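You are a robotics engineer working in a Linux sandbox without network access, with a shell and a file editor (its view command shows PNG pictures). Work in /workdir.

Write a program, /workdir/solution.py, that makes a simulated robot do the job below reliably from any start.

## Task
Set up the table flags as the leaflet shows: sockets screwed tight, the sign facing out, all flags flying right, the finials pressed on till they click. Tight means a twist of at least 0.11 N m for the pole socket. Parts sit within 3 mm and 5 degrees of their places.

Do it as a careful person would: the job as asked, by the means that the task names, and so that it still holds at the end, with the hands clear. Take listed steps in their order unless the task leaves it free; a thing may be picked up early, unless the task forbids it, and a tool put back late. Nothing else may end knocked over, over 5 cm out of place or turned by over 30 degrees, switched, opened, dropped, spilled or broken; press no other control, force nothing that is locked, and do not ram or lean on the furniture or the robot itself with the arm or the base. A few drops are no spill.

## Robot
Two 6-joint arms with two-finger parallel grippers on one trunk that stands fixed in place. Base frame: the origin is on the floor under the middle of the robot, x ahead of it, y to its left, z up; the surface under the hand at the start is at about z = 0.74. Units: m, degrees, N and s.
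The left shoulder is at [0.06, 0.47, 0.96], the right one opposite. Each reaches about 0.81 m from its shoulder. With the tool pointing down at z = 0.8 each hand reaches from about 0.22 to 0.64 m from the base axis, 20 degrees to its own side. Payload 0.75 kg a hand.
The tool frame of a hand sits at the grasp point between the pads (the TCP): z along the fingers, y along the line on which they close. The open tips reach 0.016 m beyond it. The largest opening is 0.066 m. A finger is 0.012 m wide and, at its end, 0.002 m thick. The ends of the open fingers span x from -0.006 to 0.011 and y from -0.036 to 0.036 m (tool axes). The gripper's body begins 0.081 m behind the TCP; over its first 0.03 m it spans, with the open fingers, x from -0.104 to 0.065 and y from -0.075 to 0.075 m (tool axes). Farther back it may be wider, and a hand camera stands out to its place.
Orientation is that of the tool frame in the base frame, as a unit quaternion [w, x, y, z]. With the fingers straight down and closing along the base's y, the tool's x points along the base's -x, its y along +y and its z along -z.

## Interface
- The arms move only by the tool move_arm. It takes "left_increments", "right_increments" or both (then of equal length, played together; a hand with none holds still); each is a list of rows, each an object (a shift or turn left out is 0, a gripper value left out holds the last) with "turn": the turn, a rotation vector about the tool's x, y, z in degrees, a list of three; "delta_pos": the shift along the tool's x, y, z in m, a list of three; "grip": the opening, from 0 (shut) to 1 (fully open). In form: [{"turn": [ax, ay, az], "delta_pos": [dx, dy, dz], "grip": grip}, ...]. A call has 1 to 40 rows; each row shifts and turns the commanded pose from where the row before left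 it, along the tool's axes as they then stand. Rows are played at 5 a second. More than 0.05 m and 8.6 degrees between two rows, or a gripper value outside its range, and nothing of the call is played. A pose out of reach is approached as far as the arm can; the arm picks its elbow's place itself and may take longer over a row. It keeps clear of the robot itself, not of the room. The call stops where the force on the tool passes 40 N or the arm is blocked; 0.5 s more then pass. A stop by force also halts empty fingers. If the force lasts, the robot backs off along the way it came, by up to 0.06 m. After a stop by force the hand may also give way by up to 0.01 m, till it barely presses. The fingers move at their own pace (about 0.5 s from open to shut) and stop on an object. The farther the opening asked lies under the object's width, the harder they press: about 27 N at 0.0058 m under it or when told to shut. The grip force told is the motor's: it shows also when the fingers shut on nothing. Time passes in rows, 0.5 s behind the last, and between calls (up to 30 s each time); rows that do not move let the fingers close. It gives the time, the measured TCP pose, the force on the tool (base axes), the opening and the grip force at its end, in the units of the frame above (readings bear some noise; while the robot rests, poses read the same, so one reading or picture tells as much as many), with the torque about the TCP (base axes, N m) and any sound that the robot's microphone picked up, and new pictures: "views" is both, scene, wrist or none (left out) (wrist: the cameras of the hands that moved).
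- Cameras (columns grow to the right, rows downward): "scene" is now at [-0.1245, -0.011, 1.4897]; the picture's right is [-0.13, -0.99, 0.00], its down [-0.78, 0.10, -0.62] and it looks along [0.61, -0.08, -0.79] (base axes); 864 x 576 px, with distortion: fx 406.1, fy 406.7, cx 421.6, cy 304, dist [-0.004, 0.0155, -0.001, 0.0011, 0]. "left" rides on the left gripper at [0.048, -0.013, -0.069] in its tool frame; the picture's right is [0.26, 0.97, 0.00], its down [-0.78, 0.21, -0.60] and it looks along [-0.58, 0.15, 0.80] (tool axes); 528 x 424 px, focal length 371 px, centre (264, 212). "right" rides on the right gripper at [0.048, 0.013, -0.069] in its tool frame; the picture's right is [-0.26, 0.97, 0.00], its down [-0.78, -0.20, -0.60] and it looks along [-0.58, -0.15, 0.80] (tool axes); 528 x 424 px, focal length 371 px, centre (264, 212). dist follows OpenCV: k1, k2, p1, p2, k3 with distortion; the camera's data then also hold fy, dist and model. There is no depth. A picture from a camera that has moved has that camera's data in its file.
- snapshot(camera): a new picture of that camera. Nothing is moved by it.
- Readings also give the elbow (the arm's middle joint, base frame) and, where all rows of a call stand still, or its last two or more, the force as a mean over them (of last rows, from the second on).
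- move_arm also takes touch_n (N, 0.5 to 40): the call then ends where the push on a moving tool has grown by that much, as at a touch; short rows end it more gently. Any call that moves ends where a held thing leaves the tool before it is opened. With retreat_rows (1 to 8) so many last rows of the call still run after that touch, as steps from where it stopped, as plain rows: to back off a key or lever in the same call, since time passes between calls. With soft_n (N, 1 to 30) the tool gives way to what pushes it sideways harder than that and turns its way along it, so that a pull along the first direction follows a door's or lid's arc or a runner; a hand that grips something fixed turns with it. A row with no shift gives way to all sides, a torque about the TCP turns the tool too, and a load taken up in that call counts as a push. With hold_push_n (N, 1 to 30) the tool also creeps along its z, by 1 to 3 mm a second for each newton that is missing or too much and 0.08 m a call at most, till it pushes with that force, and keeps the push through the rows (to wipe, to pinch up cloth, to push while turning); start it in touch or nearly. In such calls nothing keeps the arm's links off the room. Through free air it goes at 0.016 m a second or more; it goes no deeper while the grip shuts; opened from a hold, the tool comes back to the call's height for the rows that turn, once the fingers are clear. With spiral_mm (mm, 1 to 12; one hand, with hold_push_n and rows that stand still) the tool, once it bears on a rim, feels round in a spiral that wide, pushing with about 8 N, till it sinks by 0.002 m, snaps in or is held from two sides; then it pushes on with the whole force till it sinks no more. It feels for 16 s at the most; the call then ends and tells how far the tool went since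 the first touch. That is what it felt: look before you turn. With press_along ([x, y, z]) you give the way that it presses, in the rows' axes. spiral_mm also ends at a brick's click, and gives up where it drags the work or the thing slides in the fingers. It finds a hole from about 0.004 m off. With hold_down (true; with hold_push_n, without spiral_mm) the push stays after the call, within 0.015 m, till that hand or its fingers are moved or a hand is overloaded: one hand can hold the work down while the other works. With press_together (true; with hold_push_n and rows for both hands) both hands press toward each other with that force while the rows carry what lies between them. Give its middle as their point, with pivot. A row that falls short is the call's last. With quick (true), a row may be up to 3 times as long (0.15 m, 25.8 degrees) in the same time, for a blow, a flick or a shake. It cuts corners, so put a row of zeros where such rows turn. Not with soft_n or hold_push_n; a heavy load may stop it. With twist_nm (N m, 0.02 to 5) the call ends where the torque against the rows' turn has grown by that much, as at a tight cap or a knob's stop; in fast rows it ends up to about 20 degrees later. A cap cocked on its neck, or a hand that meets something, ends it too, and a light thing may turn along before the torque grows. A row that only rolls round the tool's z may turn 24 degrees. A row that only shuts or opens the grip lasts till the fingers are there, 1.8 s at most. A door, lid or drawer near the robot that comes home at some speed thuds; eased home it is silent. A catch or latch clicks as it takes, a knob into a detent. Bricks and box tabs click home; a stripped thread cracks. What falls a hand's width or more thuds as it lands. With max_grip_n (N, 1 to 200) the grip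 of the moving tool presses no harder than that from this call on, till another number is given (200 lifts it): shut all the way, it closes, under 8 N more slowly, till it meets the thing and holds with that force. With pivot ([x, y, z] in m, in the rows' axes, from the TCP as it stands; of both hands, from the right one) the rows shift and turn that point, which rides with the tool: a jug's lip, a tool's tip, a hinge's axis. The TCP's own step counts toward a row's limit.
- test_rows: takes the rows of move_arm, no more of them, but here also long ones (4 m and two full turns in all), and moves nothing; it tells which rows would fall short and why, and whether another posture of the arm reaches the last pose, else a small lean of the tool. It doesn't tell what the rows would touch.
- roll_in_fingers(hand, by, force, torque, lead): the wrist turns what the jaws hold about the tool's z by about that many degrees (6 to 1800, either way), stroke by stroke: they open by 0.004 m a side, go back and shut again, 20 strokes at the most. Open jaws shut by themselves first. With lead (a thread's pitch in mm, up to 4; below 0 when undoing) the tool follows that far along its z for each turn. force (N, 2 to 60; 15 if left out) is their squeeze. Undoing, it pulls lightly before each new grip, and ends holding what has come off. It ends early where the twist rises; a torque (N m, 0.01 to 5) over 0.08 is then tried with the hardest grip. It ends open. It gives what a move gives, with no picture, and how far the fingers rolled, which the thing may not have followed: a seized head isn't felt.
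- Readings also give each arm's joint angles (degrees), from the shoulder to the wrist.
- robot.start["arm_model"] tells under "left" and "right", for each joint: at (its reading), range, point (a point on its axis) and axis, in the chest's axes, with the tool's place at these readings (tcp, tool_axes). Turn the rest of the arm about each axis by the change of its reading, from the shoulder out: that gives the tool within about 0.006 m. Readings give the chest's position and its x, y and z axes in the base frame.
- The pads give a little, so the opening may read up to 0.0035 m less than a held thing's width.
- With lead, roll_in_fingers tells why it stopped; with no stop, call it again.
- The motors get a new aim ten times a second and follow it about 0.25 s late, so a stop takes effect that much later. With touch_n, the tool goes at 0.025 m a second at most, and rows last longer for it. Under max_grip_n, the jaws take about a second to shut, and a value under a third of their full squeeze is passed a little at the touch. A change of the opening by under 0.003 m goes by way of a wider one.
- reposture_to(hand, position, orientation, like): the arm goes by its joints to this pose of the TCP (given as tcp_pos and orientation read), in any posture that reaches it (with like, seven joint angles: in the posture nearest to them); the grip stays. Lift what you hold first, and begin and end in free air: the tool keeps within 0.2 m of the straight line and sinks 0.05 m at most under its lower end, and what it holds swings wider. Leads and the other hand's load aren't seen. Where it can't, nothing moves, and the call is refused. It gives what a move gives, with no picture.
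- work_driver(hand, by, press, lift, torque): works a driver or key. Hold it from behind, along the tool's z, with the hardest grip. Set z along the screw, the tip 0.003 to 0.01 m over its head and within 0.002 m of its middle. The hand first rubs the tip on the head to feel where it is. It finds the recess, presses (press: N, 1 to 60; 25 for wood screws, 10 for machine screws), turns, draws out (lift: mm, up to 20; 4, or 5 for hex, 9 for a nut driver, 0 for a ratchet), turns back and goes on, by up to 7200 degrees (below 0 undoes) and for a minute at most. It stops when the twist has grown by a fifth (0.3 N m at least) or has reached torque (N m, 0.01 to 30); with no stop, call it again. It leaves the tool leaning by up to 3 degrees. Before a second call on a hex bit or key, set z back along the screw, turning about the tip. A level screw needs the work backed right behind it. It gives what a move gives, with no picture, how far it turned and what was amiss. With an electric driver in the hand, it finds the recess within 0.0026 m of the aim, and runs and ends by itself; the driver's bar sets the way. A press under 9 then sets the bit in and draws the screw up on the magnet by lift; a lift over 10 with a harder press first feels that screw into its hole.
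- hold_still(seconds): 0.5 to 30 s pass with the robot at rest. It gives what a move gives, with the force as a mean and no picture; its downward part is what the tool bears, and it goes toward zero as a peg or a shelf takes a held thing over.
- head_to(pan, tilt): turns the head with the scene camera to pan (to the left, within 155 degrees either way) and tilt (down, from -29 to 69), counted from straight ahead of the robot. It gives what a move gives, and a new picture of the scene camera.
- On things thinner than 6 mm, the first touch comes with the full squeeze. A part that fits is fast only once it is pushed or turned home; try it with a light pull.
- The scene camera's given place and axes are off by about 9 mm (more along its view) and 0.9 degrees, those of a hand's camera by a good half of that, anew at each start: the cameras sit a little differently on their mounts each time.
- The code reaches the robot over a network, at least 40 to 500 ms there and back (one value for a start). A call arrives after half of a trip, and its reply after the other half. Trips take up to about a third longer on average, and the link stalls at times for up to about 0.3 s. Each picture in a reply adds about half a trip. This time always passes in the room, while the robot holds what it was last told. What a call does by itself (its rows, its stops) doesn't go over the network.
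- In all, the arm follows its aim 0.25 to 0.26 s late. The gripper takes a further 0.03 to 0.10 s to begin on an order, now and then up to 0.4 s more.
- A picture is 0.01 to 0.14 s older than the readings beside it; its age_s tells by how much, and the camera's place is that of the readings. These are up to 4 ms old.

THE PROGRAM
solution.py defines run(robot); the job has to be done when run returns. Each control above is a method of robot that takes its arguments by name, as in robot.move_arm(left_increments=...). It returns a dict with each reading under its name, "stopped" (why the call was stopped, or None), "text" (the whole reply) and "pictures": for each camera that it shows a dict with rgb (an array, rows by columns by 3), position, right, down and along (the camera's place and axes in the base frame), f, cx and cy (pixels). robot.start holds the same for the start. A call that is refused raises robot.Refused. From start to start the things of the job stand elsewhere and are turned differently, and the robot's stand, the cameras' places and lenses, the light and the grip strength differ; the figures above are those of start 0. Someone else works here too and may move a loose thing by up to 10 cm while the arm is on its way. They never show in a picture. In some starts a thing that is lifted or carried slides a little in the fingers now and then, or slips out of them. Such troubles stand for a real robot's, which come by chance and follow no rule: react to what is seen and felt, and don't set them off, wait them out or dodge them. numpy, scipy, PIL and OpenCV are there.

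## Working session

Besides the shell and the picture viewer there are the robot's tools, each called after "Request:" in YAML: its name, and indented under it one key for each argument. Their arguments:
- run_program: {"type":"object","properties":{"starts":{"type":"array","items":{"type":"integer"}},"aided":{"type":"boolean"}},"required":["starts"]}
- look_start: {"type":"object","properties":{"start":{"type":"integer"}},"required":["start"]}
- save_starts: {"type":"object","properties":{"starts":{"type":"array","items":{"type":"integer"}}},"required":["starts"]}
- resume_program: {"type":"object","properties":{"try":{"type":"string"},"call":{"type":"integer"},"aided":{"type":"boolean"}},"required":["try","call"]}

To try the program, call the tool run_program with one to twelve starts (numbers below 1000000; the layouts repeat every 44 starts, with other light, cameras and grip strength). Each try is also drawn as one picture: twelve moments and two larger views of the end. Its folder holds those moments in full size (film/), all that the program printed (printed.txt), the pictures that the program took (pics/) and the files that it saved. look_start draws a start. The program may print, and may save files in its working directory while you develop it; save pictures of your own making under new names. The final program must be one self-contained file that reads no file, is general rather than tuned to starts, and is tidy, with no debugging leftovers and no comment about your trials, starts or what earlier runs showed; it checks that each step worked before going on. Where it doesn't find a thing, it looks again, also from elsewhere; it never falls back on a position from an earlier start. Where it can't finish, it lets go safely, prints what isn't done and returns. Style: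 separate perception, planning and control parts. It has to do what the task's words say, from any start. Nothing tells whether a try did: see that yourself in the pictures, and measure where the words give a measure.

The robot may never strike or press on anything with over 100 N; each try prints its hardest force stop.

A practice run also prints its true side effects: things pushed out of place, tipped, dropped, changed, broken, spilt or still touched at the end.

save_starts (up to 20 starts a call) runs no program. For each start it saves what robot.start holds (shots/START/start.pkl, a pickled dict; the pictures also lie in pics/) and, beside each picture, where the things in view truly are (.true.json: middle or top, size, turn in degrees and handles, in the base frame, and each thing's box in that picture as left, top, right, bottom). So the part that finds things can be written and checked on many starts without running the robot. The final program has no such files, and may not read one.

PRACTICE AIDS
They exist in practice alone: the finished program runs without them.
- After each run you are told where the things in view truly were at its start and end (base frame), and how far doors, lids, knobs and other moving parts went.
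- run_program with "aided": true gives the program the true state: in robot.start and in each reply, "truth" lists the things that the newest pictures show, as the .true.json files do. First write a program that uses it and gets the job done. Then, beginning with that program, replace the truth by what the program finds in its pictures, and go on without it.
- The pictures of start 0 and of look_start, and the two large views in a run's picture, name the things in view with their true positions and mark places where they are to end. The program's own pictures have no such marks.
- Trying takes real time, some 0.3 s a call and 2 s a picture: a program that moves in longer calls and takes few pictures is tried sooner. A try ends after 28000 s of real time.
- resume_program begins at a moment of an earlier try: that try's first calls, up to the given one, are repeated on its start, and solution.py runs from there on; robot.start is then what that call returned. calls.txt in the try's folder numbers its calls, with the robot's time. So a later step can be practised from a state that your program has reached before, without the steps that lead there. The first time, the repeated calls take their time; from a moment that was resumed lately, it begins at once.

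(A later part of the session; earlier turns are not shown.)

Request:
run_program:
  starts: [47,48,54,86,50,85,51,53,59,67,84,57]
  aided: true

```text
start 47: the program ran to its end; ended at 1802 s after 1023 calls; force stops 0; side effects: none; picture: runs/032_start47/film.png
truly, at the start (base frame, m): flag pole middle [0.538, 0.28, 0.839], turned -90.0 degrees; teal flag middle [0.388, -0.267, 0.784], turned -90.0 degrees; flag pole middle [0.538, 0.342, 0.839], turned -90.0 degrees; orange flag middle [0.538, -0.268, 0.784], turned -90.0 degrees; flag pole middle [0.538, 0.404, 0.839], turned -90.0 degrees; purple flag middle [0.463, -0.267, 0.784], turned -90.0 degrees; welcome sign middle [0.353, -0.03, 0.766], turned -90.0 degrees; pole socket middle [0.449, 0.248, 0.77], turned 138.0 degrees; ball finial middle [0.258, 0.251, 0.754], turned -144.0 degrees; pole socket middle [0.436, 0.377, 0.77], turned -56.0 degrees; ball finial middle [0.315, 0.396, 0.763], turned 81.0 degrees; pole socket middle [0.376, 0.428, 0.77], turned 134.0 degrees; ball finial middle [0.285, 0.44, 0.763], turned 33.0 degrees; flag board middle [0.438, 0.05, 0.759], turned -90.0 degrees; flag plinth middle [0.498, 0.05, 0.765], turned -90.0 degrees
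truly, at the end (base frame, m): flag pole middle [0.512, -0.076, 0.876], turned -175.0 degrees; teal flag middle [0.51, 0.12, 0.916], turned -92.0 degrees; flag pole middle [0.512, 0.049, 0.876], turned -122.0 degrees; orange flag middle [0.513, -0.005, 0.916], turned -89.0 degrees; flag pole middle [0.512, 0.173, 0.876], turned -122.0 degrees; purple flag middle [0.511, -0.13, 0.916], turned -91.0 degrees; welcome sign middle [0.468, 0.05, 0.788], turned -90.0 degrees; pole socket middle [0.512, -0.075, 0.792], turned 57.0 degrees; ball finial middle [0.512, -0.079, 0.973], turned -34.0 degrees; pole socket middle [0.512, 0.05, 0.792], turned -21.0 degrees; ball finial middle [0.512, 0.047, 0.973], turned -10.0 degrees; pole socket middle [0.512, 0.175, 0.792], turned 114.0 degrees; ball finial middle [0.512, 0.171, 0.973], turned -66.0 degrees; white lead middle [0.544, -0.54, 0.743]
putting the middle socket on: the socket slipped out of the left hand

start 48: the program ran to its end; ended at 1809 s after 1107 calls; force stops 0; side effects: none; picture: runs/032_start48/film.png
truly, at the start (base frame, m): flag pole middle [0.538, 0.23, 0.839], turned -90.0 degrees; teal flag middle [0.388, -0.317, 0.784], turned -90.0 degrees; flag pole middle [0.538, 0.292, 0.839], turned -90.0 degrees; orange flag middle [0.538, -0.317, 0.784], turned -90.0 degrees; flag pole middle [0.538, 0.354, 0.839], turned -90.0 degrees; purple flag middle [0.463, -0.317, 0.784], turned -90.0 degrees; welcome sign middle [0.353, -0.08, 0.766], turned -90.0 degrees; pole socket middle [0.433, 0.23, 0.77], turned -90.0 degrees; ball finial middle [0.318, 0.272, 0.763], turned 146.0 degrees; pole socket middle [0.446, 0.306, 0.77], turned -95.0 degrees; ball finial middle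 [0.378, 0.321, 0.763], turned -50.0 degrees; pole socket middle [0.536, 0.447, 0.761], turned -114.0 degrees; ball finial middle [0.407, 0.425, 0.748], turned 169.0 degrees; flag board middle [0.438, 0.0, 0.759], turned -90.0 degrees; flag plinth middle [0.498, 0.0, 0.765], turned -90.0 degrees; flag leaflet middle [0.731, 0.031, 0.873], turned -95.0 degrees
truly, at the end (base frame, m): flag pole middle [0.509, -0.125, 0.876], turned 175.0 degrees; teal flag middle [0.509, 0.071, 0.915], turned -91.0 degrees; flag pole middle [0.51, 0.001, 0.876], turned -159.0 degrees; orange flag middle [0.508, -0.052, 0.916], turned -92.0 degrees; flag pole middle [0.51, 0.125, 0.876], turned 36.0 degrees; purple flag middle [0.507, -0.179, 0.915], turned -92.0 degrees; welcome sign middle [0.466, 0.003, 0.788], turned -90.0 degrees; pole socket middle [0.509, -0.122, 0.792], turned -156.0 degrees; ball finial middle [0.509, -0.128, 0.973], turned 175.0 degrees; pole socket middle [0.51, 0.003, 0.792], turned -173.0 degrees; ball finial middle [0.51, -0.001, 0.973], turned 0.0 degrees; pole socket middle [0.51, 0.128, 0.792], turned -144.0 degrees; ball finial middle [0.51, 0.122, 0.973], turned -21.0 degrees; white lead middle [0.544, -0.59, 0.743]

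start 54: the program ran to its end; ended at 2361 s after 1544 calls; force stops 0; side effects: none; picture: runs/032_start54/film.png
truly, at the start (base frame, m): flag pole middle [0.438, 0.23, 0.839], turned -90.0 degrees; teal flag middle [0.288, -0.317, 0.784], turned -90.0 degrees; flag pole middle [0.438, 0.292, 0.839], turned -90.0 degrees; orange flag middle [0.438, -0.317, 0.784], turned -90.0 degrees; flag pole middle [0.438, 0.354, 0.839], turned -90.0 degrees; purple flag middle [0.363, -0.317, 0.784], turned -90.0 degrees; welcome sign middle [0.253, -0.08, 0.766], turned -90.0 degrees; pole socket middle [0.309, 0.194, 0.77], turned 95.0 degrees; ball finial middle [0.225, 0.253, 0.763], turned 40.0 degrees; pole socket middle [0.39, 0.323, 0.77], turned 72.0 degrees; ball finial middle [0.217, 0.309, 0.763], turned 5.0 degrees; pole socket middle [0.379, 0.398, 0.77], turned 121.0 degrees; ball finial middle [0.289, 0.346, 0.763], turned -107.0 degrees; flag plinth middle [0.398, 0.0, 0.765], turned -90.0 degrees; flag board middle [0.338, 0.0, 0.759], turned -90.0 degrees; flag leaflet middle [0.659, -0.048, 0.873], turned -101.0 degrees
truly, at the end (base frame, m): flag pole middle [0.412, -0.129, 0.876], turned -160.0 degrees; teal flag middle [0.413, 0.069, 0.916], turned -91.0 degrees; flag pole middle [0.413, -0.003, 0.876], turned -122.0 degrees; orange flag middle [0.412, -0.056, 0.916], turned -90.0 degrees; flag pole middle [0.413, 0.122, 0.876], turned -109.0 degrees; purple flag middle [0.413, -0.182, 0.916], turned -90.0 degrees; welcome sign middle [0.368, -0.002, 0.788], turned -90.0 degrees; pole socket middle [0.412, -0.126, 0.792], turned 110.0 degrees; ball finial middle [0.414, 0.12, 0.973], turned 130.0 degrees; pole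 socket middle [0.412, -0.001, 0.792], turned -8.0 degrees; ball finial middle [0.413, -0.005, 0.973], turned 94.0 degrees; pole socket middle [0.413, 0.124, 0.792], turned 81.0 degrees; ball finial middle [0.413, -0.132, 0.973], turned 115.0 degrees; white lead middle [0.444, -0.59, 0.743]; white plug middle [0.535, -0.554, 0.747], turned -90.0 degrees
putting the left flag on: the flag does not go onto the pole
putting the left flag on: the flag does not go onto the pole
pressing the middle finial on: no finial is to be found
pressing the left finial on: no finial is to be found

start 86: the program ran to its end; ended at 1963 s after 1303 calls; force stops 0; side effects: none; picture: runs/032_start86/film.png
truly, at the start (base frame, m): flag pole middle [0.638, 0.18, 0.839], turned -90.0 degrees; teal flag middle [0.488, -0.367, 0.784], turned -90.0 degrees; flag pole middle [0.638, 0.242, 0.839], turned -90.0 degrees; orange flag middle [0.638, -0.368, 0.784], turned -90.0 degrees; flag pole middle [0.638, 0.304, 0.839], turned -90.0 degrees; purple flag middle [0.563, -0.368, 0.784], turned -90.0 degrees; welcome sign middle [0.453, -0.13, 0.766], turned -90.0 degrees; pole socket middle [0.509, 0.137, 0.77], turned 156.0 degrees; ball finial middle [0.364, 0.12, 0.748], turned 91.0 degrees; pole socket middle [0.533, 0.242, 0.77], turned -90.0 degrees; ball finial middle [0.38, 0.205, 0.763], turned -90.0 degrees; pole socket middle [0.517, 0.291, 0.77], turned -18.0 degrees; ball finial middle [0.469, 0.338, 0.763], turned 141.0 degrees; flag board middle [0.538, -0.05, 0.759], turned -90.0 degrees; flag plinth middle [0.598, -0.05, 0.765], turned -90.0 degrees
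truly, at the end (base frame, m): flag pole middle [0.609, -0.179, 0.876], turned -130.0 degrees; teal flag middle [0.612, 0.018, 0.916], turned -90.0 degrees; flag pole middle [0.61, -0.054, 0.876], turned 163.0 degrees; orange flag middle [0.609, -0.107, 0.916], turned -91.0 degrees; flag pole middle [0.612, 0.071, 0.876], turned -152.0 degrees; purple flag middle [0.61, -0.233, 0.916], turned -90.0 degrees; welcome sign middle [0.567, -0.052, 0.788], turned -90.0 degrees; pole socket middle [0.609, -0.177, 0.792], turned -10.0 degrees; ball finial middle [0.612, 0.069, 0.973], turned -50.0 degrees; pole socket middle [0.61, -0.052, 0.792], turned -115.0 degrees; ball finial middle [0.609, -0.183, 0.973], turned -180.0 degrees; pole socket middle [0.611, 0.073, 0.792], turned -70.0 degrees; ball finial middle [0.611, -0.056, 0.973], turned 81.0 degrees
putting the right socket on: the socket slipped out of the left hand

start 50: the program ran to its end; ended at 2243 s after 1550 calls; force stops 0; side effects: none; picture: runs/032_start50/film.png
truly, at the start (base frame, m): flag pole middle [0.588, 0.18, 0.839], turned -90.0 degrees; teal flag middle [0.438, -0.367, 0.784], turned -90.0 degrees; flag pole middle [0.588, 0.242, 0.839], turned -90.0 degrees; orange flag middle [0.588, -0.368, 0.784], turned -90.0 degrees; flag pole middle [0.588, 0.304, 0.839], turned -90.0 degrees; purple flag middle [0.513, -0.368, 0.784], turned -90.0 degrees; welcome sign middle [0.403, -0.13, 0.766], turned -90.0 degrees; pole socket middle [0.461, 0.188, 0.77], turned 39.0 degrees; ball finial middle [0.33, 0.169, 0.763], turned 132.0 degrees; pole socket middle [0.503, 0.263, 0.77], turned 42.0 degrees; ball finial middle [0.443, 0.232, 0.763], turned -23.0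 degrees; pole socket middle [0.519, 0.317, 0.77], turned -113.0 degrees; ball finial middle [0.434, 0.29, 0.763], turned 32.0 degrees; flag board middle [0.488, -0.05, 0.759], turned -90.0 degrees; flag plinth middle [0.548, -0.05, 0.765], turned -90.0 degrees
truly, at the end (base frame, m): flag pole middle [0.559, -0.179, 0.876], turned 62.0 degrees; teal flag middle [0.56, 0.018, 0.916], turned -91.0 degrees; flag pole middle [0.56, -0.054, 0.876], turned -166.0 degrees; orange flag middle [0.558, -0.107, 0.916], turned -91.0 degrees; flag pole middle [0.561, 0.071, 0.876], turned -173.0 degrees; purple flag middle [0.558, -0.233, 0.915], turned -91.0 degrees; welcome sign middle [0.516, -0.051, 0.788], turned -91.0 degrees; pole socket middle [0.559, -0.176, 0.792], turned -28.0 degrees; ball finial middle [0.559, -0.182, 0.973], turned 111.0 degrees; pole socket middle [0.56, -0.051, 0.792], turned -78.0 degrees; ball finial middle [0.56, -0.057, 0.973], turned -31.0 degrees; pole socket middle [0.562, 0.074, 0.792], turned -114.0 degrees; ball finial middle [0.56, 0.068, 0.973], turned -48.0 degrees
putting the left flag on: the flag does not go onto the pole
putting the left flag on: the flag does not go onto the pole

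start 85: the program ran to its end; ended at 1893 s after 1055 calls; force stops 0; side effects: none; picture: runs/032_start85/film.png
truly, at the start (base frame, m): flag pole middle [0.538, 0.18, 0.839], turned -90.0 degrees; teal flag middle [0.388, -0.367, 0.784], turned -90.0 degrees; flag pole middle [0.538, 0.242, 0.839], turned -90.0 degrees; orange flag middle [0.538, -0.368, 0.784], turned -90.0 degrees; flag pole middle [0.538, 0.304, 0.839], turned -90.0 degrees; purple flag middle [0.463, -0.367, 0.784], turned -90.0 degrees; welcome sign middle [0.353, -0.13, 0.766], turned -90.0 degrees; pole socket middle [0.449, 0.146, 0.77], turned -25.0 degrees; ball finial middle [0.285, 0.214, 0.763], turned 170.0 degrees; pole socket middle [0.458, 0.244, 0.77], turned -24.0 degrees; ball finial middle [0.267, 0.284, 0.751], turned -37.0 degrees; pole socket middle [0.516, 0.41, 0.761], turned 145.0 degrees; ball finial middle [0.404, 0.307, 0.763], turned -143.0 degrees; flag board middle [0.438, -0.05, 0.759], turned -90.0 degrees; flag plinth middle [0.498, -0.05, 0.765], turned -90.0 degrees; flag leaflet middle [0.755, -0.032, 0.873], turned -82.0 degrees
truly, at the end (base frame, m): flag pole middle [0.51, -0.175, 0.876], turned -133.0 degrees; teal flag middle [0.508, 0.022, 0.916], turned -90.0 degrees; flag pole middle [0.509, -0.051, 0.876], turned -172.0 degrees; orange flag middle [0.508, -0.104, 0.916], turned -92.0 degrees; flag pole middle [0.507, 0.075, 0.876], turned -126.0 degrees; purple flag middle [0.51, -0.229, 0.916], turned -89.0 degrees; welcome sign middle [0.465, -0.049, 0.788], turned -90.0 degrees; pole socket middle [0.511, -0.173, 0.792], turned -75.0 degrees; ball finial middle [0.509, -0.178, 0.973], turned 88.0 degrees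; pole socket middle [0.509, -0.048, 0.792], turned -113.0 degrees; ball finial middle [0.507, 0.073, 0.973], turned 33.0 degrees; pole socket middle [0.507, 0.077, 0.792], turned 92.0 degrees; ball finial middle [0.51, -0.054, 0.973], turned 107.0 degrees

start 51: the program ran to its end; ended at 2061 s after 1181 calls; force stops 0; side effects: none; picture: runs/032_start51/film.png
truly, at the start (base frame, m): flag pole middle [0.488, 0.23, 0.839], turned -90.0 degrees; teal flag middle [0.338, -0.317, 0.784], turned -90.0 degrees; flag pole middle [0.488, 0.292, 0.839], turned -90.0 degrees; orange flag middle [0.488, -0.317, 0.784], turned -90.0 degrees; flag pole middle [0.488, 0.354, 0.839], turned -90.0 degrees; purple flag middle [0.413, -0.317, 0.784], turned -90.0 degrees; welcome sign middle [0.303, -0.08, 0.766], turned -90.0 degrees; pole socket middle [0.389, 0.208, 0.77], turned -34.0 degrees; ball finial middle [0.299, 0.206, 0.763], turned -172.0 degrees; pole socket middle [0.429, 0.273, 0.77], turned -104.0 degrees; ball finial middle [0.253, 0.255, 0.763], turned -18.0 degrees; pole socket middle [0.354, 0.387, 0.77], turned -91.0 degrees; ball finial middle [0.264, 0.334, 0.763], turned 109.0 degrees; flag board middle [0.388, 0.0, 0.759], turned -90.0 degrees; flag plinth middle [0.448, 0.0, 0.765], turned -90.0 degrees; flag leaflet middle [0.715, 0.039, 0.873], turned -77.0 degrees
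truly, at the end (base frame, m): flag pole middle [0.46, -0.128, 0.876], turned -169.0 degrees; teal flag middle [0.46, 0.069, 0.916], turned -91.0 degrees; flag pole middle [0.461, -0.003, 0.876], turned -133.0 degrees; orange flag middle [0.459, -0.056, 0.916], turned -92.0 degrees; flag pole middle [0.461, 0.123, 0.876], turned -113.0 degrees; purple flag middle [0.46, -0.182, 0.916], turned -90.0 degrees; welcome sign middle [0.417, 0.0, 0.788], turned -90.0 degrees; pole socket middle [0.461, -0.125, 0.792], turned -139.0 degrees; ball finial middle [0.459, -0.131, 0.973], turned 111.0 degrees; pole socket middle [0.461, 0.0, 0.792], turned 171.0 degrees; ball finial middle [0.46, -0.005, 0.973], turned 53.0 degrees; pole socket middle [0.461, 0.125, 0.792], turned -121.0 degrees; ball finial middle [0.461, 0.12, 0.973], turned 179.0 degrees; white lead middle [0.494, -0.59, 0.743]
putting the left flag on: the flag does not go onto the pole

start 53: the program ran to its end; ended at 1592 s after 1013 calls; force stops 0; side effects: none; picture: runs/032_start53/film.png
truly, at the start (base frame, m): flag pole middle [0.488, 0.13, 0.839], turned -90.0 degrees; teal flag middle [0.338, -0.417, 0.784], turned -90.0 degrees; flag pole middle [0.488, 0.192, 0.839], turned -90.0 degrees; orange flag middle [0.488, -0.417, 0.784], turned -90.0 degrees; flag pole middle [0.488, 0.254, 0.839], turned -90.0 degrees; purple flag middle [0.413, -0.417, 0.784], turned -90.0 degrees; welcome sign middle [0.303, -0.18, 0.766], turned -90.0 degrees; pole socket middle [0.356, 0.112, 0.77], turned -70.0 degrees; ball finial middle [0.283, 0.109, 0.763], turned 61.0 degrees; pole socket middle [0.437, 0.163, 0.77], turned -61.0 degrees; ball finial middle [0.295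, 0.219, 0.763], turned -136.0 degrees; pole socket middle [0.455, 0.307, 0.77], turned -43.0 degrees; ball finial middle [0.329, 0.279, 0.763], turned -41.0 degrees; flag board middle [0.388, -0.1, 0.759], turned -90.0 degrees; flag plinth middle [0.448, -0.1, 0.765], turned -90.0 degrees; flag leaflet middle [0.701, -0.139, 0.873], turned -101.0 degrees
truly, at the end (base frame, m): flag pole middle [0.46, -0.227, 0.876], turned -37.0 degrees; teal flag middle [0.46, -0.031, 0.916], turned -90.0 degrees; flag pole middle [0.46, -0.102, 0.876], turned -169.0 degrees; orange flag middle [0.461, -0.155, 0.916], turned -89.0 degrees; flag pole middle [0.46, 0.023, 0.876], turned 37.0 degrees; purple flag middle [0.462, -0.28, 0.916], turned -89.0 degrees; welcome sign middle [0.416, -0.099, 0.788], turned -90.0 degrees; pole socket middle [0.46, -0.225, 0.792], turned -62.0 degrees; ball finial middle [0.46, -0.229, 0.973], turned 0.0 degrees; pole socket middle [0.46, -0.1, 0.792], turned -156.0 degrees; ball finial middle [0.46, -0.104, 0.973], turned 164.0 degrees; pole socket middle [0.46, 0.025, 0.792], turned -83.0 degrees; ball finial middle [0.46, 0.019, 0.973], turned -1.0 degrees

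start 59: the program ran to its end; ended at 1899 s after 1018 calls; force stops 0; side effects: none; picture: runs/032_start59/film.png
truly, at the start (base frame, m): flag pole middle [0.488, 0.18, 0.839], turned -90.0 degrees; teal flag middle [0.338, -0.367, 0.784], turned -90.0 degrees; flag pole middle [0.488, 0.242, 0.839], turned -90.0 degrees; orange flag middle [0.488, -0.367, 0.784], turned -90.0 degrees; flag pole middle [0.488, 0.304, 0.839], turned -90.0 degrees; purple flag middle [0.413, -0.367, 0.784], turned -90.0 degrees; welcome sign middle [0.303, -0.13, 0.766], turned -90.0 degrees; pole socket middle [0.435, 0.168, 0.77], turned -60.0 degrees; ball finial middle [0.322, 0.162, 0.763], turned -4.0 degrees; pole socket middle [0.368, 0.23, 0.77], turned 14.0 degrees; ball finial middle [0.27, 0.276, 0.763], turned 150.0 degrees; pole socket middle [0.439, 0.345, 0.77], turned 29.0 degrees; ball finial middle [0.245, 0.349, 0.763], turned -15.0 degrees; flag board middle [0.388, -0.05, 0.759], turned -90.0 degrees; flag plinth middle [0.448, -0.05, 0.765], turned -90.0 degrees; flag leaflet middle [0.71, 0.006, 0.873], turned -97.0 degrees
truly, at the end (base frame, m): flag pole middle [0.462, -0.178, 0.876], turned 164.0 degrees; teal flag middle [0.463, 0.019, 0.916], turned -90.0 degrees; flag pole middle [0.462, -0.054, 0.876], turned -157.0 degrees; orange flag middle [0.463, -0.107, 0.916], turned -89.0 degrees; flag pole middle [0.463, 0.072, 0.876], turned -120.0 degrees; purple flag middle [0.461, -0.231, 0.916], turned -92.0 degrees; welcome sign middle [0.419, -0.051, 0.788], turned -90.0 degrees; pole socket middle [0.462, -0.176, 0.792], turned -119.0 degrees; ball finial middle [0.462, -0.18, 0.973], turned -64.0 degrees;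 pole socket middle [0.463, 0.073, 0.792], turned -76.0 degrees; ball finial middle [0.462, -0.057, 0.973], turned -140.0 degrees; pole socket middle [0.463, -0.051, 0.792], turned -64.0 degrees; ball finial middle [0.463, 0.07, 0.973], turned 65.0 degrees
putting the right pole in: the fingers missed the pole

start 67: the program ran to its end; ended at 2323 s after 1213 calls; force stops 0; side effects: none; picture: runs/032_start67/film.png
truly, at the start (base frame, m): flag pole middle [0.488, 0.28, 0.839], turned -90.0 degrees; teal flag middle [0.338, -0.267, 0.784], turned -90.0 degrees; flag pole middle [0.488, 0.342, 0.839], turned -90.0 degrees; orange flag middle [0.488, -0.267, 0.784], turned -90.0 degrees; flag pole middle [0.488, 0.404, 0.839], turned -90.0 degrees; purple flag middle [0.413, -0.267, 0.784], turned -90.0 degrees; welcome sign middle [0.303, -0.03, 0.766], turned -90.0 degrees; pole socket middle [0.383, 0.28, 0.77], turned -90.0 degrees; ball finial middle [0.214, 0.2, 0.754], turned 10.0 degrees; pole socket middle [0.391, 0.327, 0.77], turned -57.0 degrees; ball finial middle [0.309, 0.318, 0.763], turned 167.0 degrees; pole socket middle [0.419, 0.375, 0.77], turned -22.0 degrees; ball finial middle [0.342, 0.424, 0.763], turned -146.0 degrees; flag board middle [0.388, 0.05, 0.759], turned -90.0 degrees; flag plinth middle [0.448, 0.05, 0.765], turned -90.0 degrees; flag leaflet middle [0.713, 0.09, 0.873], turned -83.0 degrees
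truly, at the end (base frame, m): flag pole middle [0.462, -0.077, 0.876], turned -155.0 degrees; teal flag middle [0.461, 0.119, 0.916], turned -91.0 degrees; flag pole middle [0.462, 0.048, 0.876], turned -141.0 degrees; orange flag middle [0.461, -0.006, 0.915], turned -91.0 degrees; flag pole middle [0.462, 0.173, 0.876], turned -119.0 degrees; purple flag middle [0.462, -0.131, 0.916], turned -90.0 degrees; welcome sign middle [0.418, 0.051, 0.788], turned -90.0 degrees; pole socket middle [0.461, -0.075, 0.792], turned 175.0 degrees; ball finial middle [0.461, 0.17, 0.973], turned 143.0 degrees; pole socket middle [0.462, 0.05, 0.792], turned -51.0 degrees; ball finial middle [0.462, -0.08, 0.973], turned 47.0 degrees; pole socket middle [0.462, 0.175, 0.792], turned 0.0 degrees; ball finial middle [0.463, 0.044, 0.973], turned 103.0 degrees; white lead middle [0.494, -0.54, 0.743]; white plug middle [0.585, -0.504, 0.747], turned -90.0 degrees
putting the left flag on: the flag does not go onto the pole
pressing the left finial on: no finial is to be found

start 84: the program ran to its end; ended at 1726 s after 1129 calls; force stops 0; side effects: none; picture: runs/032_start84/film.png
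truly, at the start (base frame, m): flag pole middle [0.588, 0.23, 0.839], turned -90.0 degrees; teal flag middle [0.438, -0.317, 0.784], turned -90.0 degrees; flag pole middle [0.588, 0.292, 0.839], turned -90.0 degrees; orange flag middle [0.588, -0.317, 0.784], turned -90.0 degrees; flag pole middle [0.588, 0.354, 0.839], turned -90.0 degrees; purple flag middle [0.513, -0.317, 0.784], turned -90.0 degrees; welcome sign middle [0.403, -0.08, 0.766], turned -90.0 degrees; pole socket middle [0.497, 0.207, 0.77], turned -67.0 degrees; ball finial middle [0.352, 0.22, 0.763], turned -4.0 degrees; pole socket middle [0.542, 0.324, 0.77], turned -141.0 degrees; ball finial middle [0.437, 0.292, 0.763], turned 22.0 degrees; pole socket middle [0.503, 0.469, 0.761], turned 65.0 degrees; ball finial middle [0.422, 0.425, 0.748], turned -3.0 degrees; flag board middle [0.488, 0.0, 0.759], turned -90.0 degrees; flag plinth middle [0.548, 0.0, 0.765], turned -90.0 degrees
truly, at the end (base frame, m): flag pole middle [0.561, -0.125, 0.876], turned -140.0 degrees; teal flag middle [0.557, 0.071, 0.915], turned -91.0 degrees; flag pole middle [0.559, 0.0, 0.876], turned 136.0 degrees; orange flag middle [0.557, -0.054, 0.916], turned -92.0 degrees; flag pole middle [0.558, 0.125, 0.876], turned 37.0 degrees; purple flag middle [0.56, -0.178, 0.916], turned -90.0 degrees; welcome sign middle [0.516, 0.002, 0.788], turned -89.0 degrees; pole socket middle [0.561, -0.123, 0.792], turned -116.0 degrees; ball finial middle [0.56, -0.127, 0.973], turned 25.0 degrees; pole socket middle [0.56, 0.002, 0.792], turned 135.0 degrees; ball finial middle [0.559, -0.003, 0.973], turned 91.0 degrees; pole socket middle [0.558, 0.127, 0.792], turned 37.0 degrees; ball finial middle [0.559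, 0.122, 0.973], turned -164.0 degrees
setting the middle flag right: neither hand can turn the flag

start 57: the program ran to its end; ended at 1824 s after 1035 calls; force stops 0; side effects: none; picture: runs/032_start57/film.png
truly, at the start (base frame, m): flag pole middle [0.538, 0.08, 0.839], turned -90.0 degrees; teal flag middle [0.388, -0.467, 0.784], turned -90.0 degrees; flag pole middle [0.538, 0.142, 0.839], turned -90.0 degrees; orange flag middle [0.538, -0.468, 0.784], turned -90.0 degrees; flag pole middle [0.538, 0.204, 0.839], turned -90.0 degrees; purple flag middle [0.463, -0.467, 0.784], turned -90.0 degrees; welcome sign middle [0.353, -0.23, 0.766], turned -90.0 degrees; pole socket middle [0.498, 0.047, 0.77], turned -31.0 degrees; ball finial middle [0.399, 0.026, 0.763], turned -106.0 degrees; pole socket middle [0.445, 0.128, 0.77], turned -166.0 degrees; ball finial middle [0.386, 0.151, 0.763], turned 8.0 degrees; pole socket middle [0.492, 0.258, 0.77], turned -37.0 degrees; ball finial middle [0.318, 0.192, 0.763], turned 168.0 degrees; flag board middle [0.438, -0.15, 0.759], turned -90.0 degrees; flag plinth middle [0.498, -0.15, 0.765], turned -90.0 degrees
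truly, at the end (base frame, m): flag pole middle [0.511, -0.278, 0.876], turned -168.0 degrees; teal flag middle [0.511, -0.082, 0.915], turned -91.0 degrees; flag pole middle [0.511, -0.153, 0.876], turned 101.0 degrees; orange flag middle [0.513, -0.206, 0.916], turned -89.0 degrees; flag pole middle [0.512, -0.028, 0.876], turned -58.0 degrees; purple flag middle [0.511, -0.332, 0.915], turned -90.0 degrees; welcome sign middle [0.466, -0.151, 0.788], turned -90.0 degrees; pole socket middle [0.51, -0.276, 0.792], turned -138.0 degrees; ball finial middle [0.511, -0.281, 0.973], turned -126.0 degrees; pole socket middle [0.511, -0.151, 0.792], turned 133.0 degrees; ball finial middle [0.512, -0.156, 0.973], turned -32.0 degrees; pole socket middle [0.512, -0.026, 0.792], turned -88.0 degrees; ball finial middle [0.512, -0.031, 0.973], turned 137.0 degrees; flag board middle [0.438, -0.15, 0.759], turned -90.0 degrees
putting the left socket on: the socket is not where it was
```

```bash
cd /workdir && cp -r dev dev_032 && wc -l dev/*.py && cat summ.sh && ls runs | tail -15
```

```text
    63 dev/devtools.py
   105 dev/p0_geometry.py
   140 dev/p1_kit.py
   300 dev/p2_perception.py
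   136 dev/p2z_survey.py
   244 dev/p3_planning.py
   280 dev/p3z_grasps.py
   298 dev/p4_control.py
   480 dev/p5_skills.py
   240 dev/p6_job.py
    69 dev/x1.py
    15 dev/x10.py
    15 dev/x11.py
    23 dev/x12.py
    26 dev/x2.py
    17 dev/x3.py
    51 dev/x4.py
    25 dev/x5.py
    16 dev/x6.py
    22 dev/x7.py
    16 dev/x8.py
    29 dev/x9.py
     5 dev/xall.py
    98 dev/xbase.py
  2713 total
#!/bin/bash
# summ.sh NNN: short summary of each start of a run
for d in /workdir/runs/$1_*; do echo "== $(basename $d) $(grep ^END $d/dev.txt) | probes $(grep -c '^    probe' $d/dev.txt) | tries $(awk '/^STEP/{if(n>1)printf "%s:%d ",s,n; n=0; s=$4 $5} /^    depth/{n++} END{if(n>1)printf "%s:%d",s,n}' $d/dev.txt) | yaw $(grep '  flag yaw' $d/dev.txt | awk '{printf "%s ",$3}')"; grep -E "heard" $d/dev.txt | grep -v snap | cut -c1-100 | head -3; done
031_start85
031_start86
031_start87
032_start47
032_start48
032_start50
032_start51
032_start53
032_start54
032_start57
032_start59
032_start67
032_start84
032_start85
032_start86
```

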